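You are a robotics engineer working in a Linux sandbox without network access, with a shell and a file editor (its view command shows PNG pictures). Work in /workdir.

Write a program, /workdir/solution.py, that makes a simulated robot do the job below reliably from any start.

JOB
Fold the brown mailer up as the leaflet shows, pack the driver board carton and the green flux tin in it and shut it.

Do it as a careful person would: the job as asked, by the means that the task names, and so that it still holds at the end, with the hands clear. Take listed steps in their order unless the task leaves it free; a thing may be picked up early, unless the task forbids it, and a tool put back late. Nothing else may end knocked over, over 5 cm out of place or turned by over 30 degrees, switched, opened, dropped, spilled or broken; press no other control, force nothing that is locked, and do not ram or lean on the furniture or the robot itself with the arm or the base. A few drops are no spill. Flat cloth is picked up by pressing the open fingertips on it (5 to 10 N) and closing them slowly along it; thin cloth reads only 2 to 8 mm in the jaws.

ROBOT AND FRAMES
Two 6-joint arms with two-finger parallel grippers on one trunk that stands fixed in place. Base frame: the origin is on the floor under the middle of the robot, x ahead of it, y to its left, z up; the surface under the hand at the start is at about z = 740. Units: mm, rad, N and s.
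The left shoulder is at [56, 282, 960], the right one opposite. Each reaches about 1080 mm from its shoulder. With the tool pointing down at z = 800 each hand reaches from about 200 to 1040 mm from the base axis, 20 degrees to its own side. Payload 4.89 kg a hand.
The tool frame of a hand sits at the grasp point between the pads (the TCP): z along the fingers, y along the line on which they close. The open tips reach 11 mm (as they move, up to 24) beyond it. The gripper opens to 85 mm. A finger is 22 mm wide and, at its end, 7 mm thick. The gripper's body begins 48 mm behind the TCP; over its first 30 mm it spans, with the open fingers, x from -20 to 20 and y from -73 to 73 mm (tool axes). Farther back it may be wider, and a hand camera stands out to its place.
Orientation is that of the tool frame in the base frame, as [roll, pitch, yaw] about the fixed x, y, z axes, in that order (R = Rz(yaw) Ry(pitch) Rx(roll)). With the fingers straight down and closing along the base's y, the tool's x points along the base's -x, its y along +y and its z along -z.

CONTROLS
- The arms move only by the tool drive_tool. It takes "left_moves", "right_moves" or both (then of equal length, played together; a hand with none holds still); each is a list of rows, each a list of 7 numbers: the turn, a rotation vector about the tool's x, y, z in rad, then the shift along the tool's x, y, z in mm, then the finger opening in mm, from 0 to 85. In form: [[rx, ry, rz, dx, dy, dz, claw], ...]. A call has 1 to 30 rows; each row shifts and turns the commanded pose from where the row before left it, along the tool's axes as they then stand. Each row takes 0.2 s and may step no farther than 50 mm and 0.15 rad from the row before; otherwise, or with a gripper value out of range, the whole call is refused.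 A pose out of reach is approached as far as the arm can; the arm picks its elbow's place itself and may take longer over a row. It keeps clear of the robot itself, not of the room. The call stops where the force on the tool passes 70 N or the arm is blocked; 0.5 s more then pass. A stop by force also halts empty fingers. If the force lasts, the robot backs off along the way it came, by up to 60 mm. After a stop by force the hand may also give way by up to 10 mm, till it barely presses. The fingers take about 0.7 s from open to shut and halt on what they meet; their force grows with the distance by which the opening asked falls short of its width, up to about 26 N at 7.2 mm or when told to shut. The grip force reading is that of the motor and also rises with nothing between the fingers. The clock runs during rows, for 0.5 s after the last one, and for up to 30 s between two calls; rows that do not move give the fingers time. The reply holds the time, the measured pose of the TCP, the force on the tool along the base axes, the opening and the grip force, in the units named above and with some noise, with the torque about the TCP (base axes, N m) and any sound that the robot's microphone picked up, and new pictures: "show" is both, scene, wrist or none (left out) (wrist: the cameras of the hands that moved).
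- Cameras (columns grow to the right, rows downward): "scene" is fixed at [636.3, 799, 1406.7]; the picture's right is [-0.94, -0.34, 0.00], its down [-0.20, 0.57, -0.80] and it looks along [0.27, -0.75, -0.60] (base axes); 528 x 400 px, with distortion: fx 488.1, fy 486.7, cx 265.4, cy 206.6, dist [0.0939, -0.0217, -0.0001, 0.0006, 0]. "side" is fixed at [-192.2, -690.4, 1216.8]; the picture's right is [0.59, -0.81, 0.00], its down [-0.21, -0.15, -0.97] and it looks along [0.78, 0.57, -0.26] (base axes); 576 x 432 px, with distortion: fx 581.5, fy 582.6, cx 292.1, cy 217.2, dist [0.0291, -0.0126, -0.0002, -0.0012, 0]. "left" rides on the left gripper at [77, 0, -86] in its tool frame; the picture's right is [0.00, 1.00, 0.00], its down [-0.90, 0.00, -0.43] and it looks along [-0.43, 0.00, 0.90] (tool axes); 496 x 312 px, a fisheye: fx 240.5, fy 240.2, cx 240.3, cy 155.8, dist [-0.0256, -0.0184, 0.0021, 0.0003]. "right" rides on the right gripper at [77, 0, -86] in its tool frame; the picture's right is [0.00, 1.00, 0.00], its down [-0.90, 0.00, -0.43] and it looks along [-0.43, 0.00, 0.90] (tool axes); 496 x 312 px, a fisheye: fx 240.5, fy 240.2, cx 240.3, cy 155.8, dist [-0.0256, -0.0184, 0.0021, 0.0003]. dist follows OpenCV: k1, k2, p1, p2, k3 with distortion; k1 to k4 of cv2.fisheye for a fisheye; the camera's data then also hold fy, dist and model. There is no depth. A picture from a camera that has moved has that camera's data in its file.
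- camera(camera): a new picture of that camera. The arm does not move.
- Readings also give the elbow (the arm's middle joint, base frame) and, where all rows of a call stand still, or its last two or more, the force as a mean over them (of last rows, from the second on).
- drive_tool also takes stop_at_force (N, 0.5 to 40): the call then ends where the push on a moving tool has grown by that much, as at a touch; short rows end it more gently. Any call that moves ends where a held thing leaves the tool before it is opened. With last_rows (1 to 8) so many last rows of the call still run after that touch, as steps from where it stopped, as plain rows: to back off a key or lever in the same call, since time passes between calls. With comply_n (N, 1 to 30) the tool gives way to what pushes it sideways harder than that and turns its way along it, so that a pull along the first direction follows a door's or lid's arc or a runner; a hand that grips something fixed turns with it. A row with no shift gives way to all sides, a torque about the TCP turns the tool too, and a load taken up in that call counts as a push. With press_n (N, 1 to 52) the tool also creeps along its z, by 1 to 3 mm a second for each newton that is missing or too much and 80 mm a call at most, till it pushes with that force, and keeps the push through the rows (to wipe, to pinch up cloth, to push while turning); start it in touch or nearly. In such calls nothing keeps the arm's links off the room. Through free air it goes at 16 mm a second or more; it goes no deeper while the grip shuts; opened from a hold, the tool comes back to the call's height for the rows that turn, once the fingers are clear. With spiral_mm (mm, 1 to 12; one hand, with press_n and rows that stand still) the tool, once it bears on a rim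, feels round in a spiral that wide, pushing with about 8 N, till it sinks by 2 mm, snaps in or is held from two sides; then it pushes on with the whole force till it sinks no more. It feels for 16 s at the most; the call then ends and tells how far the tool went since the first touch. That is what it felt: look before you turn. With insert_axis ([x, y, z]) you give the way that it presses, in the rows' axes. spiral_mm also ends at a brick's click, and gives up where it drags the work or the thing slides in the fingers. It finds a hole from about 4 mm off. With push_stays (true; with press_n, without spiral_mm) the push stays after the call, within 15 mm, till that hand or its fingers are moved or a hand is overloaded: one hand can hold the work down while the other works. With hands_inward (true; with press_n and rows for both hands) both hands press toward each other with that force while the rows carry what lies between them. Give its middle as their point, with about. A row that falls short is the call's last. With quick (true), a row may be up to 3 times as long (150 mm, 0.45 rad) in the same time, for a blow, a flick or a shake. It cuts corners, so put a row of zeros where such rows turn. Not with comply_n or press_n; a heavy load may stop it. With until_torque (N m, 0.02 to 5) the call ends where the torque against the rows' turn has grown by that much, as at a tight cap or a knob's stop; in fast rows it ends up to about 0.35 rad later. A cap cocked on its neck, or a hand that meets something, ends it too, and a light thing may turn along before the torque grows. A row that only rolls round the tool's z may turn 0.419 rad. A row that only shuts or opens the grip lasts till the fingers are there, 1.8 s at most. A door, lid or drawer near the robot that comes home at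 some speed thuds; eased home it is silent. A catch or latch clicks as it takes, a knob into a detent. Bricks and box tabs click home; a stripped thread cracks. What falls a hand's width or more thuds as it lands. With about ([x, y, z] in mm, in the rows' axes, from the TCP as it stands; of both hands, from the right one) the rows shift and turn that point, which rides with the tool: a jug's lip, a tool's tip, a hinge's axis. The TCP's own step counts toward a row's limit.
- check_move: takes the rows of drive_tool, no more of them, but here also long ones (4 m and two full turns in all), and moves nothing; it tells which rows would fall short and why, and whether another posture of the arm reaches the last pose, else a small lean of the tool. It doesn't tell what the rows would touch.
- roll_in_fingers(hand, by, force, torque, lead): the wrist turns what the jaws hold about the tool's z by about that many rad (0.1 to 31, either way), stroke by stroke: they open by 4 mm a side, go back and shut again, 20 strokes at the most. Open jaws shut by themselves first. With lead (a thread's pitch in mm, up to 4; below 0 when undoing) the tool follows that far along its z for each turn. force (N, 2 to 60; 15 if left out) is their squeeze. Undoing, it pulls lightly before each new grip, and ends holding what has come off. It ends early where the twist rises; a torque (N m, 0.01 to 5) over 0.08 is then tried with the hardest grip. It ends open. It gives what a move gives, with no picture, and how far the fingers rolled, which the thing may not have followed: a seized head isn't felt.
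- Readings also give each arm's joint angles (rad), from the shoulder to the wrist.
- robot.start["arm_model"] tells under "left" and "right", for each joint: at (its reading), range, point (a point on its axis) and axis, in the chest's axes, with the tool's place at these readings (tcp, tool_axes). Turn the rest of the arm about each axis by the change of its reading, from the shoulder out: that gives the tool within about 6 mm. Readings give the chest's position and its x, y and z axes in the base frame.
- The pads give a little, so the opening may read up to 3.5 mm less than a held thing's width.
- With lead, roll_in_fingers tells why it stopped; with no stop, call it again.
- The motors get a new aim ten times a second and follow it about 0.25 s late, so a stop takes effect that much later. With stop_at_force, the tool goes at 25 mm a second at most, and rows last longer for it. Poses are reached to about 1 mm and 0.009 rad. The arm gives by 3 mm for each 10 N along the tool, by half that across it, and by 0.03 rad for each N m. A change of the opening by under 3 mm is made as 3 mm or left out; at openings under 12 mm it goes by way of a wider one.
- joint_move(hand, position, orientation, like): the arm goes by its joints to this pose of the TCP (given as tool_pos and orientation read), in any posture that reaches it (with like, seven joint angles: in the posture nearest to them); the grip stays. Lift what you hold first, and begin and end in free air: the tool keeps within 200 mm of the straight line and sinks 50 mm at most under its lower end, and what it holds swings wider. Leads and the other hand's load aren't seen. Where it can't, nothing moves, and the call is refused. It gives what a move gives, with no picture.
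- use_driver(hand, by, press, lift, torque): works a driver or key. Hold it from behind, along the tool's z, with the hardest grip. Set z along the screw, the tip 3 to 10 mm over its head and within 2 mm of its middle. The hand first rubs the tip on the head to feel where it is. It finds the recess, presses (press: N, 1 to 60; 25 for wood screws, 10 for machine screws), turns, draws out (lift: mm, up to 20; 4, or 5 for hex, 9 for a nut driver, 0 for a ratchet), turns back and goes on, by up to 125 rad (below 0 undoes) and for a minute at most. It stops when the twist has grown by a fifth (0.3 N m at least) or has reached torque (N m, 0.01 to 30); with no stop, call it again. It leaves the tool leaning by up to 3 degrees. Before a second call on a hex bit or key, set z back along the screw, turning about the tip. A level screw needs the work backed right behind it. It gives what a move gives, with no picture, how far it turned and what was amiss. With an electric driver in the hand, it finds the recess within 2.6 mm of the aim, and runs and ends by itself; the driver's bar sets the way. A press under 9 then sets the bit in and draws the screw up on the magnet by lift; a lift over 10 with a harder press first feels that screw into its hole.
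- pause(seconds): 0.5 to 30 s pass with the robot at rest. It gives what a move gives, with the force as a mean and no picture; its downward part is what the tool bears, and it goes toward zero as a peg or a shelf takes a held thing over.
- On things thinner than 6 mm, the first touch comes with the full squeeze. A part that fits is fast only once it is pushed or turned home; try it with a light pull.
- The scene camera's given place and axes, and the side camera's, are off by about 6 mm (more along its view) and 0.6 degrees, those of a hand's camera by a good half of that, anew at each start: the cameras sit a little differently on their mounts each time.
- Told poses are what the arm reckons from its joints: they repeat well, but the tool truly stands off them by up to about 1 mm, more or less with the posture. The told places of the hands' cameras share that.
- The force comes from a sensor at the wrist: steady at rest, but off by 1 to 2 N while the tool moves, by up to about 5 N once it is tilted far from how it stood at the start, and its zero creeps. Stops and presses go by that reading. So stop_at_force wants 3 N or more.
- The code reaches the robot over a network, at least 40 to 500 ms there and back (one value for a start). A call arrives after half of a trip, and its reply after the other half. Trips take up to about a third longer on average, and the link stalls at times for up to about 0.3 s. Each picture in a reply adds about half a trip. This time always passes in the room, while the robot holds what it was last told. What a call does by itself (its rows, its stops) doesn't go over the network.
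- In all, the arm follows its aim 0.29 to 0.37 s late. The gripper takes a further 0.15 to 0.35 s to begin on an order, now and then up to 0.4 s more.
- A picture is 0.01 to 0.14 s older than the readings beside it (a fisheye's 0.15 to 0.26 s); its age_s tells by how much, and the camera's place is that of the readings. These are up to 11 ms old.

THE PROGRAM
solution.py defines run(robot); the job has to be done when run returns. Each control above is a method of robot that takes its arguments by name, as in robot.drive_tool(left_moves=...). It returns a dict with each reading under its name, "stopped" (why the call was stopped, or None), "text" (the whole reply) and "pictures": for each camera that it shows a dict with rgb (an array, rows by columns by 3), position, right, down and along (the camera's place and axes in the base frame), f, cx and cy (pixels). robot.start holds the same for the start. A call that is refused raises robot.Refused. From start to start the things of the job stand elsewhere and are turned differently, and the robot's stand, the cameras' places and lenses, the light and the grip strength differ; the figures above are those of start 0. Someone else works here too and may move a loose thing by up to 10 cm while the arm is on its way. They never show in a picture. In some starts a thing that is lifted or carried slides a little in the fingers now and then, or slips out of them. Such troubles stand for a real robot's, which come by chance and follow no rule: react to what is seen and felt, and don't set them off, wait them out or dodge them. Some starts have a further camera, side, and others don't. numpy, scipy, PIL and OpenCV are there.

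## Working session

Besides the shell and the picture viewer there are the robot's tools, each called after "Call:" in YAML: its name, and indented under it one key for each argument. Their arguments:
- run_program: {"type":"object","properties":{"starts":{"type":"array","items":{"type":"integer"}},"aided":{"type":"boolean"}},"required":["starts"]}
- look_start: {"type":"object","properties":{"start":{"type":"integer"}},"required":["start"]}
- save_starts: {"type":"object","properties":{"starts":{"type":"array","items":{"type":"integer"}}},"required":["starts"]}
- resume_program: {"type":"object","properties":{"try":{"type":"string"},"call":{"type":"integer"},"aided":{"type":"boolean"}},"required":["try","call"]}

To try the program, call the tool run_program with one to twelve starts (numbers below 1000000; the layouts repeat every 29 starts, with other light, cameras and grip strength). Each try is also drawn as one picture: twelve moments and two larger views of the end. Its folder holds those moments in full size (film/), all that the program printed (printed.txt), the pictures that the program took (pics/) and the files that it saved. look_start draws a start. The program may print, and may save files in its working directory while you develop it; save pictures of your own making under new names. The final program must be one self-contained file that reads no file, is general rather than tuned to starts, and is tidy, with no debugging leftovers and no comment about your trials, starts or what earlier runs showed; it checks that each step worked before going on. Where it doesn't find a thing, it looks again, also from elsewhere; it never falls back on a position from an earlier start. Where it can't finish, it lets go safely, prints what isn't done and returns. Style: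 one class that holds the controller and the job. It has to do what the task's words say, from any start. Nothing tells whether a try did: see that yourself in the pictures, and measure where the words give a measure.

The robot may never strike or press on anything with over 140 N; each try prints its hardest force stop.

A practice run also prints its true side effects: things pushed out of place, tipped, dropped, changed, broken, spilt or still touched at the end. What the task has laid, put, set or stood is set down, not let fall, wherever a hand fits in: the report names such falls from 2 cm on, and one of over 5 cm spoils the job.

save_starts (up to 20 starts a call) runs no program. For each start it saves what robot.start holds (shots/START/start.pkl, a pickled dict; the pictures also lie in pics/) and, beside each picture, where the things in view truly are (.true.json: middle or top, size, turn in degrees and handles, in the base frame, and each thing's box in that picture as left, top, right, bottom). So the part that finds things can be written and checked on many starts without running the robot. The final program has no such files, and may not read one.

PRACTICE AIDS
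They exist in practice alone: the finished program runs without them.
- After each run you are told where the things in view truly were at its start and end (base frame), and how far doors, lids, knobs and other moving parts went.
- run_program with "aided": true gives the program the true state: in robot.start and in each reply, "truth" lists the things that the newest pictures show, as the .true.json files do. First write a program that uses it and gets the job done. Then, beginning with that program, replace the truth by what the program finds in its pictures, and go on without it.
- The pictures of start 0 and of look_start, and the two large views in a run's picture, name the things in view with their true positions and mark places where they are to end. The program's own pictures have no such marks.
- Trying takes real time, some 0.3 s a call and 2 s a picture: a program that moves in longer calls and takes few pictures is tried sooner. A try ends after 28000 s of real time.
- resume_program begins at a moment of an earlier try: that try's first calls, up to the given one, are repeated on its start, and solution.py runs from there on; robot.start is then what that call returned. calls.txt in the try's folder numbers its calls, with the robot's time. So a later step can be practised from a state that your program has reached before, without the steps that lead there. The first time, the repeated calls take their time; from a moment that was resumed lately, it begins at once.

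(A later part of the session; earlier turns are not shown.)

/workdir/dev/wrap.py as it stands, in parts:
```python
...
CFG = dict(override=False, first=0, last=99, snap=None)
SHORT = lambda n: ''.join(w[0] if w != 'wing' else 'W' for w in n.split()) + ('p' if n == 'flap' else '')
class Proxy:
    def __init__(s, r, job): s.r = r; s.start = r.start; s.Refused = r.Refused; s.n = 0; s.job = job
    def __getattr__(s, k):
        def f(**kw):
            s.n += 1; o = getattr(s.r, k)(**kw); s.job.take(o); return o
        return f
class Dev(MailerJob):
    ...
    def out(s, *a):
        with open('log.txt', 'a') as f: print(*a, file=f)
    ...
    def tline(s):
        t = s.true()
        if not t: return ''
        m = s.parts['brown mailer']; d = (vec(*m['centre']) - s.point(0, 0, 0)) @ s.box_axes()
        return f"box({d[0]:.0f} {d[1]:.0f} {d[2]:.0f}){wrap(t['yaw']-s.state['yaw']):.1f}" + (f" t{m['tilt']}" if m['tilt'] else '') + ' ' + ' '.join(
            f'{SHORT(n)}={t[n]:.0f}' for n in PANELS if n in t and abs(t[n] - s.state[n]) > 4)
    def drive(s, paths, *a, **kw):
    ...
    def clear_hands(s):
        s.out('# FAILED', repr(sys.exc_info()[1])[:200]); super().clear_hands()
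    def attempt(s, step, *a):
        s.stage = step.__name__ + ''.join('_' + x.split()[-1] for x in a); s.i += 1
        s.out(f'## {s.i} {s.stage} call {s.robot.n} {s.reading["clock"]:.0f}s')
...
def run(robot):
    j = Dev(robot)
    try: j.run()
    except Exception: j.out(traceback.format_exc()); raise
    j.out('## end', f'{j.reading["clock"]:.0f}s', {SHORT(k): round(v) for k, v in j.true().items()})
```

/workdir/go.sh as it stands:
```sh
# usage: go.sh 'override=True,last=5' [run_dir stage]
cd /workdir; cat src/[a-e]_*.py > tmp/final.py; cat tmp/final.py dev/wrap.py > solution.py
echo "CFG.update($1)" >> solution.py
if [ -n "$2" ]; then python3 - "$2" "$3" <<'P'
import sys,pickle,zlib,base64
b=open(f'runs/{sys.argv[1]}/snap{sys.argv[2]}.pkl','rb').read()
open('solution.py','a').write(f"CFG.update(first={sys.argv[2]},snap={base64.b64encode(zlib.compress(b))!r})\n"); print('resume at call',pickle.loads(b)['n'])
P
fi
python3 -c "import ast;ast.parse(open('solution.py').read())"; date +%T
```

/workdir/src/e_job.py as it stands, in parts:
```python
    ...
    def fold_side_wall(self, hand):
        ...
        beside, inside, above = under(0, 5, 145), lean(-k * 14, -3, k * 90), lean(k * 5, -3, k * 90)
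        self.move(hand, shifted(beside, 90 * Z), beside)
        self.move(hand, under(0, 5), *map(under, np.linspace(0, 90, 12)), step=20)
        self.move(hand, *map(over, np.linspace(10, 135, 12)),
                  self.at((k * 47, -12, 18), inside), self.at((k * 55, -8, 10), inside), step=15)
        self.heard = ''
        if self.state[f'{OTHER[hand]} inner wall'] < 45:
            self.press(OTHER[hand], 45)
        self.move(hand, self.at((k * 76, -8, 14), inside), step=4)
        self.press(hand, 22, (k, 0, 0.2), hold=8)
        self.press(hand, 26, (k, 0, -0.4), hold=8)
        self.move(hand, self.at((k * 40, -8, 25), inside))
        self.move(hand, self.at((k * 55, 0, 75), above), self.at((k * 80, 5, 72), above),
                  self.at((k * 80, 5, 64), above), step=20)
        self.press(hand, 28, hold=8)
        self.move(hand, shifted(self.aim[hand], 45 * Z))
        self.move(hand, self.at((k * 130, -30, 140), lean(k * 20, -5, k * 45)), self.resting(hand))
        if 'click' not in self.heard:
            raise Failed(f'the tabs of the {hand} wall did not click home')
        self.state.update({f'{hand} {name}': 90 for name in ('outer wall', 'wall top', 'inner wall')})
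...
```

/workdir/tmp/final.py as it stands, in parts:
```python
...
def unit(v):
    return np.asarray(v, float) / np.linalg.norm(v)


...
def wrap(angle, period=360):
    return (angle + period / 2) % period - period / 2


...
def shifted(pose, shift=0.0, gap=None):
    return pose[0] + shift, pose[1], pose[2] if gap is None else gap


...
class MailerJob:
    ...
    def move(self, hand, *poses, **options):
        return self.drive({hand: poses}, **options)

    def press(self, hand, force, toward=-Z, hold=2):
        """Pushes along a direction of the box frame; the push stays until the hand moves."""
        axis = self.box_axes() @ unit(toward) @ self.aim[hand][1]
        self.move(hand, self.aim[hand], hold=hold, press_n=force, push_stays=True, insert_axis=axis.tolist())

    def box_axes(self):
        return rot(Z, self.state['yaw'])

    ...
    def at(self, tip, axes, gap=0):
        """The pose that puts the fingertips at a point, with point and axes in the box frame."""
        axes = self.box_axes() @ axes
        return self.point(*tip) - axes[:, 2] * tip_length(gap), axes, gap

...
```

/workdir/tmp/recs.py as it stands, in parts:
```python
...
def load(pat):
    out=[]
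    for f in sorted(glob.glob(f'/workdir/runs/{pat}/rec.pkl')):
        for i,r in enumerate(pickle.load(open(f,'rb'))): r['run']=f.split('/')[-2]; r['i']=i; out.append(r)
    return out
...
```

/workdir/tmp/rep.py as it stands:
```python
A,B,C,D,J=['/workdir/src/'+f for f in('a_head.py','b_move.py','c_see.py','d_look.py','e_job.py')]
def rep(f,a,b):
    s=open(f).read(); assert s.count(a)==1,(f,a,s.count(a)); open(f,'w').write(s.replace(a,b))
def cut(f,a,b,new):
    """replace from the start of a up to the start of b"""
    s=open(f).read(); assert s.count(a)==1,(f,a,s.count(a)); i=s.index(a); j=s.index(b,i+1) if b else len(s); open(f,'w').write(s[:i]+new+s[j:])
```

Call:
resume_program:
  try: "036_start13"
  call: 90
  aided: true

```text
start 13: the program ran to its end; ended at 351 s after 52 calls; force stops 0; side effects: none; picture: runs/037_start13/film.png
truly, at the start (base frame, mm): brown mailer middle [758.0, 60.0, 741.0], turned -76.0 degrees; driver board carton middle [760.0, -244.0, 748.0], turned -66.0 degrees; brown mailer inside top [762.0, 61.0, 743.0], turned -76.0 degrees; green flux tin middle [908.0, -137.0, 748.0], turned 143.0 degrees; duster middle [750.0, -376.0, 757.0], its own corners [[815.0, -286.0, 741.0], [850.0, -381.0, 746.0], [680.0, -388.0, 749.0], [695.0, -299.0, 741.0]], 25% lying open; green wax stick middle [940.0, -340.0, 775.0], turned -90.0 degrees; blue polishing block middle [940.0, -410.0, 766.0], turned -90.0 degrees; brown mailer left front ear middle [648.0, 150.0, 741.0], turned to -0.0 degrees (shut 90.0, open 0.0); brown mailer right inner wall middle [804.0, -121.0, 741.0], turned to 0.0 degrees (shut 90.0, open 0.0); brown mailer left wall top middle [720.0, 210.0, 741.0], turned to 0.0 degrees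 (shut 90.0, open 0.0); brown mailer left inner wall middle [712.0, 241.0, 741.0], turned to 0.0 degrees (shut 90.0, open 0.0); brown mailer left outer wall middle [728.0, 178.0, 741.0], turned to -0.0 degrees (shut 90.0, open 0.0); dusting brush middle [1000.0, -300.0, 776.0], turned -90.0 degrees; brown mailer right wall top middle [796.0, -90.0, 741.0], turned to 0.0 degrees (shut 90.0, open 0.0); orange oil bottle middle [1005.0, -370.0, 780.0], turned -90.0 degrees; brown mailer right front ear middle [704.0, -72.0, 741.0], turned to -0.0 degrees (shut 90.0, open 0.0)
truly, at the end (base frame, mm): brown mailer middle [662.0, 189.0, 741.0], turned -91.0 degrees; driver board carton middle [760.0, -244.0, 748.0], turned -66.0 degrees; brown mailer inside top [666.0, 189.0, 743.0], turned -91.0 degrees; green flux tin middle [908.0, -137.0, 748.0], turned 143.0 degrees; brown mailer right inner wall middle [660.0, 28.0, 787.0], turned to 47.2 degrees (shut 90.0, open 0.0); brown mailer left front ear middle [589.0, 303.0, 764.0], turned to -20.9 degrees (shut 90.0, open 0.0); brown mailer right lid wing middle [733.0, 85.0, 854.0], turned to 0.1 degrees (shut 90.0, open 0.0); brown mailer left lid wing middle [735.0, 291.0, 854.0], turned to 0.0 degrees (shut 90.0, open 0.0); brown mailer right front ear middle [618.0, 97.0, 776.0], turned to 83.6 degrees (shut 90.0, open 0.0); brown mailer right wall top middle [660.0, 36.0, 758.0], turned to 16.4 degrees (shut 90.0, open 0.0); brown mailer left inner wall middle [665.0, 375.0, 742.0], turned to -0.0 degrees (shut 90.0, open 0.0); brown mailer left wall top middle [664.0, 344.0, 742.0], turned to 0.1 degrees (shut 90.0, open 0.0); brown mailer right outer wall middle [661.0, 67.0, 749.0], turned to 14.5 degrees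 (shut 90.0, open 0.0); brown mailer left outer wall middle [664.0, 311.0, 742.0], turned to 0.3 degrees (shut 90.0, open 0.0); brown mailer right back ear middle [697.0, 95.0, 772.0], turned to 81.9 degrees (shut 90.0, open 0.0); brown mailer left back ear middle [730.0, 302.0, 768.0], turned to -13.4 degrees (shut 90.0, open 0.0)
truly, parts that move: brown mailer left front ear turns from 90 (shut) to 0 (open) degrees: -0 at the start, -46.4 to -0 on the way, -20.9 at the end; brown mailer right inner wall turns from 90 (shut) to 0 (open) degrees: 0 at the start, 0 to 112 on the way, 47.2 at the end; brown mailer left wall top turns from 90 (shut) to 0 (open) degrees: 0 at the start, 0 to 0.1 on the way, 0.1 at the end; brown mailer left inner wall turns from 90 (shut) to 0 (open) degrees: 0 at the start, 0 to 0 on the way, -0 at the end; brown mailer left outer wall turns from 90 (shut) to 0 (open) degrees: -0 at the start, -0 to 0.3 on the way, 0.3 at the end; brown mailer right wall top turns from 90 (shut) to 0 (open) degrees: 0 at the start, -1.3 to 75.6 on the way, 16.4 at the end; brown mailer right front ear turns from 90 (shut) to 0 (open) degrees: -0 at the start, -46.4 to 149.1 on the way, 83.6 at the end; brown mailer right outer wall turns from 90 (shut) to 0 (open) degrees: -0 at the start, -0.1 to 90 on the way, 14.5 at the end
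Stopped, as the tabs of the right wall did not click home. Not done: fold the right wall, fold the left ears, fold the left wall.
```

```bash
cd /workdir; head -16 runs/037_start13/log.txt | cut -c1-190; ls runs/037_start13/film; python3 - <<'P'
import pickle
r=pickle.load(open('runs/036_start13/rec.pkl','rb'))
for k,v in r[-1]['parts'].items(): print(k,{a:b for a,b in v.items() if a not in('name',)})
P
```

```text
## 7 fold_side_wall_right call 0 229s
  1 231s fold_side_wall:961 LF(2 -4 29) R(237 -44 -27)g0F(-2 2 2) box(0 1 1)0.0 fw=82 bw=81 lbe=-14  
  2 236s fold_side_wall:962 LF(1 -3 29) R(105 -38 109)g0F(0 1 1) box(0 1 1)0.0 fw=82 bw=80 lbe=-14 rfe=88 rbe=88 row=85 rwt=6 riw=5  
  3 240s fold_side_wall:963 LF(2 -3 29) R(55 -8 11)g0F(-1 -1 2) box(0 1 1)0.0 fw=82 bw=82 lbe=-14 rfe=89 rbe=89 row=88 rwt=76 riw=82  
  4 241s fold_side_wall:967 L(-31 2 6)g0F(4 -3 44) RF(-1 -0 1) box(0 1 1)0.0 fw=82 lbe=-14 rfe=89 rbe=89 row=88 rwt=75 riw=82  
  5 243s fold_side_wall:968 LF(4 -3 45) R(74 -8 16)g0F(-7 1 -1) box(0 1 1)0.0 fw=82 lbe=-14 rfe=90 rbe=90 row=90 rwt=69 riw=109  
  6 246s fold_side_wall:969 LF(7 -5 46) R(76 -9 16)g0F(-22 2 -4) box(1 1 1)0.0 lbe=-14 rfe=90 rbe=90 row=90 rwt=68 riw=112  
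  7 248s fold_side_wall:970 LF(13 -3 46) R(78 -9 16)g0F(-27 1 -2) box(3 1 1)-1.0 lbe=-14 rfe=90 rbe=90 row=90 rwt=68 riw=112  
  8 250s fold_side_wall:971 LF(11 -3 45) R(51 -7 23)g0F(-0 -0 2) box(3 1 1)-1.0 lbe=-14 rfe=89 rbe=89 row=87 rwt=56 riw=88  
  9 252s fold_side_wall:972 LF(11 -3 45) R(80 5 64)g0F(0 0 2) box(3 1 1)-1.0 lbe=-14 row=42 rwt=41 riw=65  
  10 255s fold_side_wall:974 LF(10 -2 44) R(80 5 20)g0F(1 -2 10) box(3 1 1)-1.0 lbe=-14 row=30 rwt=46 riw=79  
  11 256s fold_side_wall:975 LF(10 -2 45) R(80 5 59)g0F(0 -0 1) box(3 1 1)-1.0 lbe=-14 row=40 rwt=41 riw=65  
  12 260s fold_side_wall:976 LF(8 -2 44) R(190 -71 179)g0F(-2 1 1) box(2 1 1)-1.0 lbe=-14 row=40 rwt=41 riw=65  
# FAILED Failed('the tabs of the right wall did not click home')
  13 262s withdraw:319 LF(9 -2 45) R(220 -83 255)g0F(-1 -0 1) box(2 1 1)-1.0 lbe=-14 row=40 rwt=41 riw=65  
  14 264s withdraw:321 LF(8 -2 45) R(190 -71 180)g0F(-1 1 2) box(2 1 1)-1.0 lbe=-14 row=40 rwt=41 riw=65  
00_0s.png
01_21s.png
02_41s.png
03_72s.png
04_93s.png
05_114s.png
06_141s.png
07_169s.png
08_206s.png
09_255s.png
10_301s.png
11_351s.png
brown mailer {'centre': [660.0, 185.0, 741.0], 'size': [186.0, 113.0, 3.0], 'yaw': -90.0, 'tilt': 0, 'foot_top_z': [740.0, 743.0]}
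driver board carton {'centre': [760.0, -244.0, 748.0], 'size': [78.0, 48.0, 17.0], 'yaw': -66.0, 'tilt': 0, 'foot_top_z': [740.0, 757.0]}
inside {'top': [664.0, 185.0, 743.0], 'size': [142.0, 86.0], 'yaw': -90.0}
green flux tin {'centre': [908.0, -137.0, 748.0], 'size': [51.0, 51.0, 17.0], 'yaw': 143.0, 'tilt': 0, 'foot_top_z': [740.0, 757.0]}
duster {'centre': [750.0, -376.0, 757.0], 'corners': [[653.0, -410.0, 762.0], [712.0, -460.0, 741.0], [850.0, -381.0, 746.0], [815.0, -286.0, 741.0]], 'top_z': 786.0, 'own_corners': [[815.0, -286.0, 741.0], [850.0, -381.0, 746.0], [680.0, -388.0, 749.0], [695.0, -299.0, 741.0]], 'lies_open': 0.25}
green wax stick {'centre': [940.0, -340.0, 775.0], 'size': [27.0, 27.0, 70.0], 'yaw': -90.0, 'tilt': 0, 'foot_top_z': [740.0, 810.0]}
blue polishing block {'centre': [940.0, -410.0, 766.0], 'size': [22.0, 40.0, 52.0], 'yaw': -90.0, 'tilt': 0, 'foot_top_z': [740.0, 792.0]}
left front ear {'centre': [592.0, 298.0, 768.0], 'handles': [[585.0, 317.0, 763.0]], 'moves': 'turns', 'axis': [0.14, 0.0, -0.99], 'pivot': [600.0, 275.0, 771.0], 'now': -21.0, 'shut_open': [90.0, 0.0]}
right inner wall {'centre': [660.0, -2.0, 742.0], 'handles': [[659.0, -22.0, 742.0]], 'moves': 'turns', 'axis': [-1.0, 0.0, 0.0], 'pivot': [660.0, 27.0, 742.0], 'now': 0.7, 'shut_open': [90.0, 0.0]}
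left wall top {'centre': [661.0, 340.0, 742.0], 'moves': 'turns', 'axis': [1.0, 0.0, 0.0], 'pivot': [661.0, 336.0, 742.0], 'now': 0.1, 'shut_open': [90.0, 0.0]}
left inner wall {'centre': [661.0, 372.0, 742.0], 'handles': [[661.0, 392.0, 742.0]], 'moves': 'turns', 'axis': [1.0, 0.0, 0.0], 'pivot': [661.0, 343.0, 742.0], 'now': -0.0, 'shut_open': [90.0, 0.0]}
left outer wall {'centre': [661.0, 307.0, 742.0], 'moves': 'turns', 'axis': [1.0, 0.0, 0.0], 'pivot': [661.0, 278.0, 741.0], 'now': 0.2, 'shut_open': [90.0, 0.0]}
dusting brush {'centre': [1000.0, -300.0, 776.0], 'size': [19.0, 18.0, 72.0], 'yaw': -90.0, 'tilt': 0, 'foot_top_z': [740.0, 812.0]}
right wall top {'centre': [660.0, 30.0, 742.0], 'moves': 'turns', 'axis': [-1.0, 0.0, 0.0], 'pivot': [660.0, 34.0, 742.0], 'now': -0.8, 'shut_open': [90.0, 0.0]}
orange oil bottle {'centre': [1005.0, -370.0, 780.0], 'size': [31.0, 31.0, 80.0], 'yaw': -90.0, 'tilt': 0, 'foot_top_z': [740.0, 820.0]}
right front ear {'centre': [624.0, 92.0, 772.0], 'handles': [[644.0, 90.0, 771.0]], 'moves': 'turns', 'axis': [-0.14, 0.0, 0.99], 'pivot': [599.0, 95.0, 771.0], 'now': 83.6, 'shut_open': [90.0, 0.0]}
right outer wall {'centre': [660.0, 62.0, 742.0], 'moves': 'turns', 'axis': [-1.0, 0.0, 0.0], 'pivot': [660.0, 92.0, 741.0], 'now': 0.1, 'shut_open': [90.0, 0.0]}
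left back ear {'centre': [728.0, 299.0, 768.0], 'handles': [[732.0, 318.0, 763.0]], 'moves': 'turns', 'axis': [0.16, 0.0, 0.99], 'pivot': [722.0, 275.0, 771.0], 'now': -13.5, 'shut_open': [90.0, 0.0]}
front wall {'centre': [600.0, 185.0, 770.0], 'moves': 'turns', 'axis': [0.0, 1.0, 0.0], 'pivot': [604.0, 185.0, 741.0], 'now': 82.1, 'shut_open': [90.0, 0.0]}
back wall {'centre': [722.0, 185.0, 770.0], 'moves': 'turns', 'axis': [0.0, -1.0, 0.0], 'pivot': [717.0, 185.0, 742.0], 'now': 81.0, 'shut_open': [90.0, 0.0]}
right back ear {'centre': [696.0, 91.0, 773.0], 'handles': [[677.0, 89.0, 772.0]], 'moves': 'turns', 'axis': [-0.16, 0.0, -0.99], 'pivot': [721.0, 95.0, 771.0], 'now': 82.0, 'shut_open': [90.0, 0.0]}
lid {'centre': [734.0, 185.0, 853.0], 'moves': 'turns', 'axis': [0.0, -1.0, 0.0], 'pivot': [726.0, 185.0, 799.0], 'now': 0.8, 'shut_open': [90.0, 0.0]}
right wing {'centre': [733.0, 81.0, 854.0], 'handles': [[735.0, 62.0, 866.0]], 'moves': 'turns', 'axis': [-0.14, 0.0, -0.99], 'pivot': [733.0, 103.0, 852.0], 'now': 0.1, 'shut_open': [90.0, 0.0]}
left wing {'centre': [734.0, 288.0, 854.0], 'handles': [[736.0, 308.0, 866.0]], 'moves': 'turns', 'axis': [0.14, 0.0, 0.99], 'pivot': [734.0, 267.0, 852.0], 'now': 0.0, 'shut_open': [90.0, 0.0]}
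flap {'centre': [745.0, 185.0, 933.0], 'handles': [[747.0, 185.0, 950.0]], 'moves': 'turns', 'axis': [0.0, -1.0, 0.0], 'pivot': [741.0, 185.0, 907.0], 'now': 1.2, 'shut_open': [90.0, 0.0]}
```

```bash
cd /workdir && python3 - <<'P'
import sys; sys.path.insert(0,'tmp')
from rep import *
cut(B,"    def press(self","    def box_axes",'''    def press(self, hand, force, toward=-Z, hold=2, wipe=0.0):
        """Pushes along a direction of the box frame; the push stays until the hand moves."""
        axis = self.box_axes() @ unit(toward) @ self.aim[hand][1]
        self.move(hand, shifted(self.aim[hand], wipe), step=1.5, hold=hold, press_n=force, push_stays=True,
                  insert_axis=axis.tolist())

''')
rep(J,"""        self.move(hand, self.at((k * 76, -8, 14), inside), step=4)
""","""        self.move(hand, self.at((k * 76, -8, 16), inside), step=4)
""")
rep(J,"""        self.press(hand, 26, (k, 0, -0.4), hold=8)
""","""        self.press(hand, 24, k * X, hold=3, wipe=-8 * Z)
""")
P
./go.sh 'override=True,last=9' 036_start13 7
```

```text
resume at call 90
15:22:13
```

Call:
resume_program:
  try: "036_start13"
  call: 90
  aided: true

```text
start 13: the program ran to its end; ended at 348 s after 52 calls; force stops 0; side effects: none; picture: runs/038_start13/film.png
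truly, at the start (base frame, mm): brown mailer middle [758.0, 60.0, 741.0], turned -76.0 degrees; driver board carton middle [760.0, -244.0, 748.0], turned -66.0 degrees; brown mailer inside top [762.0, 61.0, 743.0], turned -76.0 degrees; green flux tin middle [908.0, -137.0, 748.0], turned 143.0 degrees; duster middle [750.0, -376.0, 757.0], its own corners [[815.0, -286.0, 741.0], [850.0, -381.0, 746.0], [680.0, -388.0, 749.0], [695.0, -299.0, 741.0]], 25% lying open; green wax stick middle [940.0, -340.0, 775.0], turned -90.0 degrees; blue polishing block middle [940.0, -410.0, 766.0], turned -90.0 degrees; brown mailer left front ear middle [648.0, 150.0, 741.0], turned to -0.0 degrees (shut 90.0, open 0.0); brown mailer right inner wall middle [804.0, -121.0, 741.0], turned to 0.0 degrees (shut 90.0, open 0.0); brown mailer left wall top middle [720.0, 210.0, 741.0], turned to 0.0 degrees (shut 90.0, open 0.0); brown mailer left inner wall middle [712.0, 241.0, 741.0], turned to 0.0 degrees (shut 90.0, open 0.0); brown mailer left outer wall middle [728.0, 178.0, 741.0], turned to -0.0 degrees (shut 90.0, open 0.0); dusting brush middle [1000.0, -300.0, 776.0], turned -90.0 degrees; brown mailer right wall top middle [796.0, -90.0, 741.0], turned to 0.0 degrees (shut 90.0, open 0.0); orange oil bottle middle [1005.0, -370.0, 780.0], turned -90.0 degrees; brown mailer right front ear middle [704.0, -72.0, 741.0], turned to -0.0 degrees (shut 90.0, open 0.0)
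truly, at the end (base frame, mm): brown mailer middle [663.0, 190.0, 741.0], turned -91.0 degrees; driver board carton middle [760.0, -244.0, 748.0], turned -66.0 degrees; brown mailer inside top [667.0, 190.0, 743.0], turned -91.0 degrees; green flux tin middle [908.0, -137.0, 748.0], turned 143.0 degrees; brown mailer right inner wall middle [661.0, 33.0, 789.0], turned to 50.0 degrees (shut 90.0, open 0.0); brown mailer left front ear middle [589.0, 304.0, 764.0], turned to -20.9 degrees (shut 90.0, open 0.0); brown mailer left lid wing middle [735.0, 292.0, 854.0], turned to 0.0 degrees (shut 90.0, open 0.0); brown mailer right lid wing middle [733.0, 86.0, 854.0], turned to 0.1 degrees (shut 90.0, open 0.0); brown mailer right front ear middle [619.0, 98.0, 776.0], turned to 83.5 degrees (shut 90.0, open 0.0); brown mailer right wall top middle [661.0, 38.0, 759.0], turned to 20.4 degrees (shut 90.0, open 0.0); brown mailer left inner wall middle [665.0, 376.0, 742.0], turned to -0.0 degrees (shut 90.0, open 0.0); brown mailer left wall top middle [664.0, 345.0, 742.0], turned to 0.1 degrees (shut 90.0, open 0.0); brown mailer right outer wall middle [662.0, 68.0, 749.0], turned to 15.3 degrees (shut 90.0, open 0.0); brown mailer left outer wall middle [664.0, 312.0, 742.0], turned to 0.2 degrees (shut 90.0, open 0.0); brown mailer right back ear middle [698.0, 96.0, 772.0], turned to 81.9 degrees (shut 90.0, open 0.0); brown mailer left back ear middle [730.0, 303.0, 768.0], turned to -13.4 degrees (shut 90.0, open 0.0)
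truly, parts that move: brown mailer left front ear turns from 90 (shut) to 0 (open) degrees: -0 at the start, -21 to -0 on the way, -20.9 at the end; brown mailer right inner wall turns from 90 (shut) to 0 (open) degrees: 0 at the start, 0 to 111.6 on the way, 50 at the end; brown mailer left wall top turns from 90 (shut) to 0 (open) degrees: 0 at the start, 0 to 0.1 on the way, 0.1 at the end; brown mailer left inner wall turns from 90 (shut) to 0 (open) degrees: 0 at the start, 0 to 0 on the way, -0 at the end; brown mailer left outer wall turns from 90 (shut) to 0 (open) degrees: -0 at the start, -0 to 0.3 on the way, 0.2 at the end; brown mailer right wall top turns from 90 (shut) to 0 (open) degrees: 0 at the start, -0.8 to 75.7 on the way, 20.4 at the end; brown mailer right front ear turns from 90 (shut) to 0 (open) degrees: -0 at the start, -0 to 89.8 on the way, 83.5 at the end; brown mailer front wall turns from 90 (shut) to 0 (open) degrees: 82.1 at the start, 69.9 to 82.4 on the way, 69.9 at the end
Stopped, as the tabs of the right wall did not click home. Not done: fold the right wall, fold the left ears, fold the left wall.
```

```bash
cd /workdir; head -70 runs/038_start13/log.txt | cut -c1-170
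```

```text
## 7 fold_side_wall_right call 0 229s
  1 231s fold_side_wall:962 LF(2 -3 29) R(238 -44 -27)g0F(-2 2 2) box(0 1 1)0.0 fw=82 bw=81 lbe=-14  
  2 236s fold_side_wall:963 LF(1 -3 29) R(105 -38 108)g0F(0 1 1) box(0 1 1)0.0 fw=82 bw=80 lbe=-14 rfe=88 rbe=88 row=84 rwt=6 riw=5  
  3 240s fold_side_wall:964 LF(3 -2 29) R(55 -8 11)g0F(-1 -1 3) box(0 1 1)0.0 fw=82 bw=82 lbe=-14 rfe=89 rbe=89 row=88 rwt=76 riw=82  
  4 241s fold_side_wall:968 L(-31 2 6)g0F(4 -3 44) RF(-2 0 2) box(0 1 1)0.0 fw=82 lbe=-14 rfe=89 rbe=89 row=88 rwt=75 riw=82  
  5 243s fold_side_wall:969 LF(4 -3 44) R(73 -9 17)g0F(-6 0 -1) box(0 1 1)0.0 fw=82 lbe=-14 rfe=90 rbe=90 row=90 rwt=70 riw=108  
  6 246s fold_side_wall:970 LF(7 -3 45) R(76 -9 18)g0F(-20 2 -4) box(1 1 1)0.0 lbe=-14 rfe=90 rbe=90 row=90 rwt=68 riw=112  
  7 248s fold_side_wall:971 LF(8 -2 44) R(77 -9 18)g0F(-24 -1 10) box(1 1 1)0.0 lbe=-14 rfe=90 rbe=90 row=90 rwt=69 riw=111  
  8 250s fold_side_wall:972 LF(8 -4 45) R(50 -8 17)g0F(0 -0 2) box(1 1 1)0.0 lbe=-14 rfe=89 rbe=89 row=88 rwt=58 riw=90  
  9 252s fold_side_wall:973 LF(7 -3 45) R(80 5 64)g0F(0 -0 1) box(1 1 1)0.0 lbe=-14 row=41 rwt=41 riw=64  
  10 254s fold_side_wall:975 LF(7 -2 44) R(79 5 21)g0F(0 -2 10) box(1 1 1)0.0 lbe=-14 row=30 rwt=47 riw=79  
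  11 255s fold_side_wall:976 LF(7 -3 45) R(80 5 59)g0F(0 -0 0) box(1 1 1)0.0 lbe=-14 row=40 rwt=41 riw=64  
  12 259s fold_side_wall:977 LF(6 -2 44) R(190 -70 180)g0F(-2 2 0) box(1 1 1)0.0 lbe=-14 row=40 rwt=41 riw=64  
# FAILED Failed('the tabs of the right wall did not click home')
  13 260s withdraw:320 LF(6 -2 44) R(220 -81 256)g0F(-1 -0 0) box(1 1 1)0.0 lbe=-14 row=40 rwt=41 riw=64  
  14 262s withdraw:322 LF(6 -3 45) R(190 -70 181)g0F(-1 1 2) box(1 1 1)0.0 lbe=-14 row=40 rwt=41 riw=64  
  15 263s withdraw:320 L(-72 -4 55)g0F(1 0 -0) RF(-1 0 1) box(-1 1 1)0.0 lbe=-14 row=40 rwt=33 riw=53  
  16 265s withdraw:322 L(-189 -70 181)g0F(1 0 0) RF(-1 1 1) box(-1 1 1)0.0 lbe=-14 row=40 rwt=33 riw=53  
  17 267s pin:343 L(-30 0 12)g0F(1 0 1) RF(-1 0 1) box(-1 1 1)0.0 lbe=-14 row=40 rwt=33 riw=53  
  18 269s pin:344 L(-30 1 6)g0F(2 -6 30) RF(-1 1 1) box(-1 1 1)0.0 lbe=-14 row=40 rwt=33 riw=53  
  19 271s fold_side_wall:962 LF(3 -6 30) R(238 -44 -28)g0F(-2 1 2) box(-1 1 1)0.0 lbe=-14 row=40 rwt=33 riw=53  
  20 276s fold_side_wall:963 LF(2 -3 30) R(105 -39 107)g0F(0 1 1) box(-1 1 1)0.0 lbe=-14 row=40 rwt=33 riw=53  
  21 280s fold_side_wall:964 LF(2 -3 30) R(55 -8 10)g0F(-0 0 1) box(-1 1 1)0.0 lbe=-14 row=40 rwt=33 riw=53  
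  22 282s fold_side_wall:968 L(-30 1 6)g0F(3 -7 46) RF(-0 0 1) box(-1 1 1)0.0 lbe=-14 row=40 rwt=33 riw=53  
  23 284s fold_side_wall:969 LF(3 -6 46) R(76 -9 15)g0F(0 0 1) box(-1 1 1)0.0 lbe=-14 row=40 rwt=33 riw=53  
  24 286s fold_side_wall:970 LF(3 -6 46) R(118 -9 24)g0F(-0 1 1) box(-1 1 1)0.0 fw=73 lbe=-14 rfe=53 row=25 rwt=33 riw=53  
  25 289s fold_side_wall:971 LF(3 -5 46) R(153 -9 17)g0F(-1 1 1) box(-1 2 1)0.0 fw=72 lbe=-13 rfe=66 row=4 rwt=11 riw=38  
  26 290s fold_side_wall:972 LF(5 -5 46) R(43 -8 24)g0F(1 -0 1) box(-1 2 1)0.0 fw=70 lbe=-13 row=20 rwt=21 riw=50  
  27 292s fold_side_wall:973 LF(5 -4 46) R(80 5 65)g0F(-0 -0 1) box(-1 2 1)0.0 fw=70 lbe=-13 row=20 rwt=21 riw=50  
  28 295s fold_side_wall:975 LF(5 -4 46) R(79 5 16)g0F(0 1 1) box(-1 2 1)0.0 fw=70 lbe=-13 row=20 rwt=21 riw=50  
  29 296s fold_side_wall:976 LF(5 -4 45) R(80 5 59)g0F(1 -0 0) box(-1 2 1)0.0 fw=70 lbe=-13 row=20 rwt=21 riw=50  
  30 300s fold_side_wall:977 LF(3 -2 45) R(189 -70 180)g0F(-1 0 1) box(-1 2 1)0.0 fw=70 lbe=-13 row=20 rwt=21 riw=50  
# FAILED Failed('the tabs of the right wall did not click home')
  31 301s withdraw:320 LF(4 -2 45) R(219 -83 255)g0F(-1 1 1) box(-1 2 1)0.0 fw=70 lbe=-13 row=20 rwt=21 riw=50  
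  32 303s withdraw:322 LF(4 -2 45) R(190 -71 181)g0F(-1 1 1) box(-1 2 1)0.0 fw=70 lbe=-13 row=20 rwt=21 riw=50  
  33 304s withdraw:320 L(-72 -3 56)g0F(1 0 -0) RF(-1 0 2) box(-3 2 1)0.0 fw=70 lbe=-13 row=20 rwt=21 riw=50  
  34 306s withdraw:322 L(-189 -70 181)g0F(1 -0 0) RF(-1 1 2) box(-3 2 1)0.0 fw=70 lbe=-13 row=20 rwt=21 riw=50  
  35 308s pin:343 L(-30 0 13)g0F(1 1 1) RF(-1 1 1) box(-3 2 1)0.0 fw=70 lbe=-13 row=20 rwt=21 riw=50  
  36 310s pin:344 L(-30 -0 6)g0F(2 -6 30) RF(-1 1 2) box(-3 2 1)0.0 fw=70 lbe=-13 row=20 rwt=21 riw=50  
  37 312s fold_side_wall:962 LF(3 -5 30) R(237 -45 -28)g0F(-3 1 2) box(-3 2 1)0.0 fw=70 lbe=-13 row=20 rwt=21 riw=50  
  38 317s fold_side_wall:963 LF(3 -4 30) R(104 -39 107)g0F(-0 1 1) box(-3 2 1)-1.0 fw=70 lbe=-13 row=20 rwt=21 riw=50  
  39 321s fold_side_wall:964 LF(2 -4 30) R(55 -8 10)g0F(-0 0 2) box(-3 2 1)-1.0 fw=70 lbe=-13 row=20 rwt=21 riw=50  
  40 322s fold_side_wall:968 L(-30 1 6)g0F(2 -7 46) RF(-0 -0 2) box(-3 2 1)-1.0 fw=70 lbe=-13 row=20 rwt=21 riw=50  
  41 324s fold_side_wall:969 LF(2 -6 46) R(75 -8 16)g0F(-0 -0 0) box(-3 3 1)-1.0 fw=70 lbe=-13 row=20 rwt=21 riw=50  
  42 327s fold_side_wall:970 LF(2 -6 46) R(129 -9 26)g0F(-1 0 1) box(-3 3 1)-1.0 fw=70 lbe=-13 rfe=66 row=20 rwt=21 riw=50  
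  43 330s fold_side_wall:971 LF(2 -5 45) R(165 -9 19)g0F(-1 -0 1) box(-3 3 1)0.0 fw=70 lbe=-13 rfe=66 rwt=8 riw=32  
  44 332s fold_side_wall:972 LF(5 -5 46) R(43 -7 25)g0F(1 -0 2) box(-3 3 1)-1.0 fw=70 lbe=-13 row=15 rwt=20 riw=50  
  45 334s fold_side_wall:973 LF(5 -4 45) R(80 5 64)g0F(-0 1 2) box(-3 3 1)-1.0 fw=70 lbe=-13 row=15 rwt=20 riw=50  
  46 337s fold_side_wall:975 LF(4 -4 45) R(80 4 15)g0F(0 -0 1) box(-3 3 1)-1.0 fw=70 lbe=-13 row=15 rwt=20 riw=50  
  47 338s fold_side_wall:976 LF(4 -4 45) R(80 5 59)g0F(-0 -0 0) box(-3 3 1)-1.0 fw=70 lbe=-13 row=15 rwt=20 riw=50  
  48 341s fold_side_wall:977 LF(4 -4 45) R(191 -69 180)g0F(-1 1 1) box(-3 3 1)-1.0 fw=70 lbe=-13 row=15 rwt=20 riw=50  
# FAILED Failed('the tabs of the right wall did not click home')
  49 343s withdraw:320 LF(2 -2 45) R(221 -80 255)g0F(-1 1 1) box(-3 3 1)-1.0 fw=70 lbe=-13 row=15 rwt=20 riw=50  
  50 344s withdraw:322 LF(4 -2 45) R(191 -69 180)g0F(-0 1 2) box(-3 3 1)-1.0 fw=70 lbe=-13 row=15 rwt=20 riw=50  
  51 346s withdraw:320 L(-72 -4 56)g0F(1 0 -0) RF(-1 1 1) box(-5 3 1)-1.0 fw=70 lbe=-13 row=15 rwt=20 riw=50  
  52 348s withdraw:322 L(-189 -70 181)g0F(1 1 -0) RF(-1 1 1) box(-5 3 1)-1.0 fw=70 lbe=-13 row=15 rwt=20 riw=50  
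## end 348s {'lfe': -21, 'riw': 50, 'lwt': 0, 'liw': 0, 'low': 0, 'rwt': 20, 'rfe': 84, 'row': 15, 'lbe': -13, 'fw': 70, 'bw': 82, 'rbe': 82, 'l': 0, 'rW': 0, 'lW': 0, 'f
```

```bash
cd /workdir && python3 - <<'P'
import sys; sys.path.insert(0,'tmp')
from rep import *
rep(J,"""self.press(hand, 24, k * X, hold=3, wipe=-8 * Z)""","""self.press(hand, 20, k * X, hold=3, wipe=-7 * Z)
        self.press(hand, 20, k * X, hold=3, wipe=-14 * Z)
        self.press(hand, 12, k * X, hold=8, wipe=-14 * Z)""")
rep('/workdir/dev/wrap.py',"""        s.out('# FAILED', repr(sys.exc_info()[1])[:200]); super().clear_hands()""","""        s.out('# FAILED', repr(sys.exc_info()[1])[:200])
        if CFG.get('once'): raise Quit
        super().clear_hands()""")
rep('/workdir/dev/wrap.py',"class Proxy:","class Quit(Exception): pass\nclass Proxy:")
rep('/workdir/dev/wrap.py',"    except Exception: j.out","    except Quit: pass\n    except Exception: j.out")
rep('/workdir/dev/wrap.py',"abs(t[n] - s.state[n]) > 4)","abs(t[n] - s.state[n]) > CFG.get('tol', 4))")
P
./go.sh 'override=True,last=9,once=1,tol=2' 036_start13 7
```

```text
resume at call 90
15:28:57
```

Call:
resume_program:
  try: "036_start13"
  call: 90
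  aided: true

```text
start 13: the program ran to its end; ended at 350 s after 45 calls; force stops 0; side effects: mailer right side is still touched; mailer right inner is still touched; picture: runs/039_start13/film.png
truly, at the start (base frame, mm): brown mailer middle [758.0, 60.0, 741.0], turned -76.0 degrees; driver board carton middle [760.0, -244.0, 748.0], turned -66.0 degrees; brown mailer inside top [762.0, 61.0, 743.0], turned -76.0 degrees; green flux tin middle [908.0, -137.0, 748.0], turned 143.0 degrees; duster middle [750.0, -376.0, 757.0], its own corners [[815.0, -286.0, 741.0], [850.0, -381.0, 746.0], [680.0, -388.0, 749.0], [695.0, -299.0, 741.0]], 25% lying open; green wax stick middle [940.0, -340.0, 775.0], turned -90.0 degrees; blue polishing block middle [940.0, -410.0, 766.0], turned -90.0 degrees; brown mailer left front ear middle [648.0, 150.0, 741.0], turned to -0.0 degrees (shut 90.0, open 0.0); brown mailer right inner wall middle [804.0, -121.0, 741.0], turned to 0.0 degrees (shut 90.0, open 0.0); brown mailer left wall top middle [720.0, 210.0, 741.0], turned to 0.0 degrees (shut 90.0, open 0.0); brown mailer left inner wall middle [712.0, 241.0, 741.0], turned to 0.0 degrees (shut 90.0, open 0.0); brown mailer left outer wall middle [728.0, 178.0, 741.0], turned to -0.0 degrees (shut 90.0, open 0.0); dusting brush middle [1000.0, -300.0, 776.0], turned -90.0 degrees; brown mailer right wall top middle [796.0, -90.0, 741.0], turned to 0.0 degrees (shut 90.0, open 0.0); orange oil bottle middle [1005.0, -370.0, 780.0], turned -90.0 degrees; brown mailer right front ear middle [704.0, -72.0, 741.0], turned to -0.0 degrees (shut 90.0, open 0.0)
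truly, at the end (base frame, mm): brown mailer middle [660.0, 186.0, 741.0], turned -90.0 degrees; driver board carton middle [760.0, -244.0, 748.0], turned -66.0 degrees; brown mailer inside top [664.0, 186.0, 743.0], turned -90.0 degrees; green flux tin middle [908.0, -137.0, 748.0], turned 143.0 degrees; brown mailer right front ear middle [628.0, 96.0, 770.0], turned to 89.5 degrees (shut 90.0, open 0.0); brown mailer right wall top middle [660.0, 96.0, 799.0], turned to 92.6 degrees (shut 90.0, open 0.0); brown mailer right outer wall middle [660.0, 93.0, 771.0], turned to 89.8 degrees (shut 90.0, open 0.0); brown mailer right inner wall middle [660.0, 99.0, 771.0], turned to 88.0 degrees (shut 90.0, open 0.0); brown mailer right back ear middle [693.0, 96.0, 770.0], turned to 89.5 degrees (shut 90.0, open 0.0); brown mailer front wall middle [604.0, 186.0, 770.0], turned to 89.2 degrees (shut 90.0, open 0.0); brown mailer right lid wing middle [720.0, 83.0, 855.0], turned to 0.1 degrees (shut 90.0, open 0.0); brown mailer back wall middle [717.0, 186.0, 771.0], turned to 89.1 degrees (shut 90.0, open 0.0); brown mailer lid middle [720.0, 186.0, 854.0], turned to -1.5 degrees (shut 90.0, open 0.0); brown mailer tuck flap middle [723.0, 186.0, 935.0], turned to 1.1 degrees (shut 90.0, open 0.0); brown mailer left inner wall middle [660.0, 272.0, 771.0], turned to 85.8 degrees (shut 90.0, open 0.0); brown mailer left front ear middle [628.0, 276.0, 770.0], turned to 89.5 degrees (shut 90.0, open 0.0)
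truly, parts that move: brown mailer left front ear turns from 90 (shut) to 0 (open) degrees: -0 at the start, -21 to 149.8 on the way, 89.5 at the end; brown mailer right inner wall turns from 90 (shut) to 0 (open) degrees: 0 at the start, 0 to 111.8 on the way, 88 at the end; brown mailer left wall top turns from 90 (shut) to 0 (open) degrees: 0 at the start, 0 to 99 on the way, 93.5 at the end; brown mailer left inner wall turns from 90 (shut) to 0 (open) degrees: 0 at the start, 0 to 104.1 on the way, 85.8 at the end; brown mailer left outer wall turns from 90 (shut) to 0 (open) degrees: -0 at the start, -0 to 90.1 on the way, 89.5 at the end; brown mailer right wall top turns from 90 (shut) to 0 (open) degrees: 0 at the start, -0.8 to 94.2 on the way, 92.6 at the end; brown mailer right front ear turns from 90 (shut) to 0 (open) degrees: -0 at the start, -0 to 89.8 on the way, 89.5 at the end; brown mailer front wall turns from 90 (shut) to 0 (open) degrees: 82.1 at the start, 81.8 to 89.2 on the way, 89.2 at the end
The mailer is folded, packed and shut.
```

```bash
cd /workdir; head -50 runs/039_start13/log.txt | cut -c1-170
```

```text
## 7 fold_side_wall_right call 0 229s
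  1 231s fold_side_wall:962 LF(2 -3 29) R(238 -44 -27)g0F(-2 2 2) box(0 1 1)0.0 fw=82 bw=81 lbe=-14  
  2 236s fold_side_wall:963 LF(1 -3 29) R(105 -38 108)g0F(0 1 1) box(0 1 1)0.0 fw=82 bw=80 lbe=-14 rfe=88 rbe=88 row=84 rwt=6 riw=5  
  3 240s fold_side_wall:964 LF(2 -2 29) R(55 -8 12)g0F(-1 -1 3) box(0 1 1)0.0 fw=82 bw=82 lbe=-14 rfe=89 rbe=89 row=88 rwt=75 riw=82  
  4 241s fold_side_wall:968 L(-31 2 6)g0F(4 -3 44) RF(-1 1 2) box(0 1 1)0.0 fw=82 bw=82 lbe=-14 rfe=89 rbe=89 row=88 rwt=75 riw=82  
  5 243s fold_side_wall:969 LF(4 -3 45) R(73 -9 17)g0F(-8 1 -1) box(0 1 1)0.0 fw=82 bw=82 lbe=-14 rfe=90 rbe=90 row=90 rwt=70 riw=108  
  6 246s fold_side_wall:970 LF(7 -3 45) R(76 -9 18)g0F(-20 2 -5) box(1 1 1)0.0 fw=82 bw=82 lbe=-14 rfe=90 rbe=90 row=90 rwt=68 riw=112  
  7 248s fold_side_wall:971 LF(8 -2 45) R(77 -9 17)g0F(-19 -0 10) box(1 1 1)0.0 fw=82 bw=82 lbe=-14 rfe=90 rbe=90 row=90 rwt=69 riw=111  
  8 252s fold_side_wall:972 LF(9 -3 45) R(77 -9 5)g0F(-20 1 14) box(2 1 1)0.0 fw=83 bw=83 lbe=-14 rfe=90 rbe=90 row=90 rwt=72 riw=109  
  9 256s fold_side_wall:973 LF(9 -0 43) R(77 -9 4)g0F(-14 -3 40) box(2 1 1)0.0 fw=83 bw=83 lbe=-14 rfe=90 rbe=90 row=90 rwt=75 riw=106  
  10 257s fold_side_wall:974 LF(8 -2 45) R(51 -7 6)g0F(5 0 9) box(2 1 1)0.0 fw=83 bw=83 lbe=-14 rfe=90 rbe=90 row=90 rwt=73 riw=106  
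  11 259s fold_side_wall:975 LF(7 -3 45) R(78 4 62)g0F(-2 0 3) box(2 1 1)0.0 fw=83 bw=83 lbe=-14 rfe=90 rbe=90 row=90 rwt=73 riw=106  
  12 262s fold_side_wall:977 LF(7 -1 43) R(77 5 59)g0F(-1 -4 25) box(2 1 1)0.0 lbe=-14 rfe=90 rbe=90 row=90 rwt=94 riw=86 click, click 
  13 263s fold_side_wall:978 LF(7 -2 45) R(78 4 91)g0F(0 0 0) box(2 1 1)0.0 lbe=-14 rfe=90 rbe=90 row=90 rwt=93 riw=86  
  14 267s fold_side_wall:979 LF(6 -2 44) R(190 -70 180)g0F(-1 0 1) box(1 1 1)0.0 lbe=-14 rfe=90 rbe=90 row=90 rwt=93 riw=86  
  15 268s withdraw:320 L(-72 -4 55)g0F(1 0 0) RF(-0 0 1) box(0 1 1)0.0 lbe=-14 rfe=90 rbe=90 rwt=93 riw=86  
  16 270s withdraw:322 L(-189 -70 181)g0F(1 1 0) RF(-1 1 1) box(0 1 1)0.0 lbe=-14 rfe=90 rbe=90 rwt=93 riw=86  
  17 273s look:547 L(2 -31 335)g85F(-0 -0 0) RF(-1 1 1) box(0 1 1)0.0 lbe=-14 rfe=90 rbe=90 rwt=93 riw=86  
# look 1.00 {} E=26 box(0 1 1)0.0 lbe=-14 rfe=90 rbe=90 rwt=93 riw=86
## 8 fold_ears_left call 18 273s
  19 276s steady:335 LF(-0 -0 0) R(89 -9 29)g46F(-1 0 2) box(0 0 1)0.0 lbe=-14 rfe=90 rbe=90 rwt=93 riw=86  
  20 279s steady:336 LF(-0 0 1) R(89 -8 24)g10F(-1 1 4) box(-1 0 1)0.0 lbe=-14 rfe=90 rbe=90 rwt=93 riw=88  
  21 282s fold_ears:932 L(-103 -103 16)g0F(1 1 -0) RF(-1 -1 4) box(-1 -1 1)0.0 lbe=-14 rfe=90 rbe=90 rwt=93 riw=88  
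  22 288s fold_ears:933 L(-64 -28 16)g0F(1 1 0) RF(0 0 4) box(-1 -1 1)0.0 lfe=150 lbe=-14 rfe=90 rbe=90 rwt=93 riw=88  
  23 290s fold_ears:934 L(-171 -60 71)g0F(2 1 -0) RF(-0 0 4) box(-1 -1 1)0.0 bw=88 lfe=83 lbe=-14 rfe=90 rbe=90 rwt=93 riw=88  
  24 293s fold_ears:932 L(-103 102 17)g0F(1 1 0) RF(-1 0 4) box(-1 -1 1)0.0 bw=88 lfe=83 lbe=-13 rfe=90 rbe=90 rwt=93 riw=88  
  25 299s fold_ears:933 L(-64 28 18)g0F(0 0 0) RF(0 0 4) box(-1 0 1)0.0 bw=88 lfe=83 lbe=152 rfe=90 rbe=90 rwt=93 riw=88  
  26 301s fold_ears:934 L(-171 61 72)g0F(2 0 0) RF(-1 0 4) box(-1 -1 1)0.0 bw=88 lfe=83 lbe=84 rfe=90 rbe=90 rwt=93 riw=88  
  27 303s fold_ears:936 L(-190 -70 182)g0F(1 0 0) RF(-1 0 4) box(-1 -1 2)0.0 bw=88 lfe=83 lbe=84 rfe=90 rbe=90 rwt=93 riw=88  
  28 307s look:547 L(-104 -8 252)g85F(0 -0 -0) RF(-1 -0 4) box(-1 -1 1)0.0 bw=88 lfe=83 lbe=84 rfe=90 rbe=90 rwt=93 riw=88  
# look 1.00 {'lfe': 90, 'lbe': 90} E=27 box(-1 -1 1)0.0 bw=88 lfe=83 lbe=84 rfe=90 rbe=90 rwt=93 riw=88
  30 310s fold_ears:938 L(-190 -70 182)g0F(1 0 0) RF(-1 0 4) box(0 0 1)0.0 bw=88 rfe=90 rbe=90 rwt=93 riw=88  
## 9 fold_side_wall_left call 30 310s
  31 313s fold_side_wall:962 L(-239 -43 -27)g0F(1 1 0) RF(-1 0 4) box(0 0 1)0.0 bw=88 rfe=90 rbe=90 rwt=93 riw=88  
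  32 318s fold_side_wall:963 L(-106 -38 108)g0F(-1 1 0) RF(-1 0 4) box(0 0 2)0.0 bw=88 lfe=89 low=84 lwt=6 liw=5 rfe=90 rbe=90 rwt=93 riw=88  
  33 322s fold_side_wall:964 L(-56 -9 11)g0F(2 -1 2) RF(-2 1 4) box(0 1 1)0.0 bw=88 lfe=90 lbe=90 low=90 lwt=99 liw=58 rfe=90 rbe=90 rwt=93 riw=88  
  34 324s fold_side_wall:969 L(-73 -8 17)g0F(14 -2 1) RF(-14 2 3) box(-4 1 2)0.0 bw=88 lfe=89 lbe=89 low=89 lwt=76 liw=94 rfe=90 rbe=90 rwt=93 riw=88  
  35 326s fold_side_wall:970 L(-81 -9 19)g0F(17 -1 0) RF(-18 1 3) box(-6 0 2)0.0 t1 bw=88 lfe=90 lbe=90 low=90 lwt=76 liw=104 rfe=90 rbe=90 rwt=93 riw=88  
  36 329s fold_side_wall:971 L(-82 -9 16)g0F(21 -1 9) RF(-21 3 2) box(-6 0 1)0.0 bw=88 lfe=90 lbe=90 low=90 lwt=80 liw=100 rfe=90 rbe=90 rwt=92  
  37 332s fold_side_wall:972 L(-82 -7 5)g0F(19 -1 15) RF(-21 3 2) box(-6 0 1)0.0 bw=88 lfe=90 lbe=90 low=90 lwt=81 liw=100 rfe=90 rbe=90 rwt=92 click, click 
  38 336s fold_side_wall:973 L(-81 -7 4)g0F(13 -8 48) RF(-20 4 2) box(-6 0 1)0.0 fw=88 bw=88 lfe=90 lbe=90 low=90 lwt=81 liw=100 rfe=90 rbe=90 rwt=92  
  39 338s fold_side_wall:974 L(-47 -9 5)g0F(-2 1 5) RF(-0 0 4) box(1 1 1)0.0 fw=89 bw=89 lfe=90 lbe=90 low=90 lwt=81 liw=98 rfe=90 rbe=90 rwt=93  
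  40 340s fold_side_wall:975 L(-80 4 62)g0F(0 -0 2) RF(-2 -0 4) box(0 1 1)0.0 fw=89 bw=89 lfe=90 lbe=90 low=90 lwt=81 liw=98 rfe=90 rbe=90 rwt=93 riw=88  
  41 342s fold_side_wall:977 L(-79 4 60)g0F(1 -8 30) RF(-3 1 3) box(0 1 1)0.0 fw=89 bw=89 lfe=90 lbe=90 low=90 lwt=95 liw=86 rfe=90 rbe=90 rwt=93 riw=88  
  42 344s fold_side_wall:978 L(-80 4 93)g0F(0 0 -0) RF(-2 0 4) box(0 1 1)0.0 fw=89 bw=89 lfe=90 lbe=90 low=90 lwt=94 liw=86 rfe=90 rbe=90 rwt=93 riw=88  
  43 347s fold_side_wall:979 L(-190 -69 181)g0F(1 0 -0) RF(-2 -0 5) box(0 0 1)0.0 fw=89 bw=89 lfe=90 lbe=90 low=90 lwt=94 liw=86 rfe=90 rbe=90 rwt=93 riw=88  
  44 350s look:547 L(1 -29 334)g85F(-0 0 -0) RF(-2 0 5) box(0 0 1)0.0 fw=89 bw=89 lfe=90 lbe=90 lwt=94 liw=86 rfe=90 rbe=90 rwt=93  
# look 1.00 {} E=26 box(0 0 1)0.0 fw=89 bw=89 lfe=90 lbe=90 lwt=94 liw=86 rfe=90 rbe=90 rwt=93
## end 350s {'lfe': 90, 'riw': 88, 'lwt': 94, 'liw': 86, 'low': 90, 'rwt': 93, 'rfe': 90, 'row': 90, 'lbe': 90, 'fw': 89, 'bw': 89, 'rbe': 90, 'l': -2, 'rW': 0, 'lW': 0, 
```

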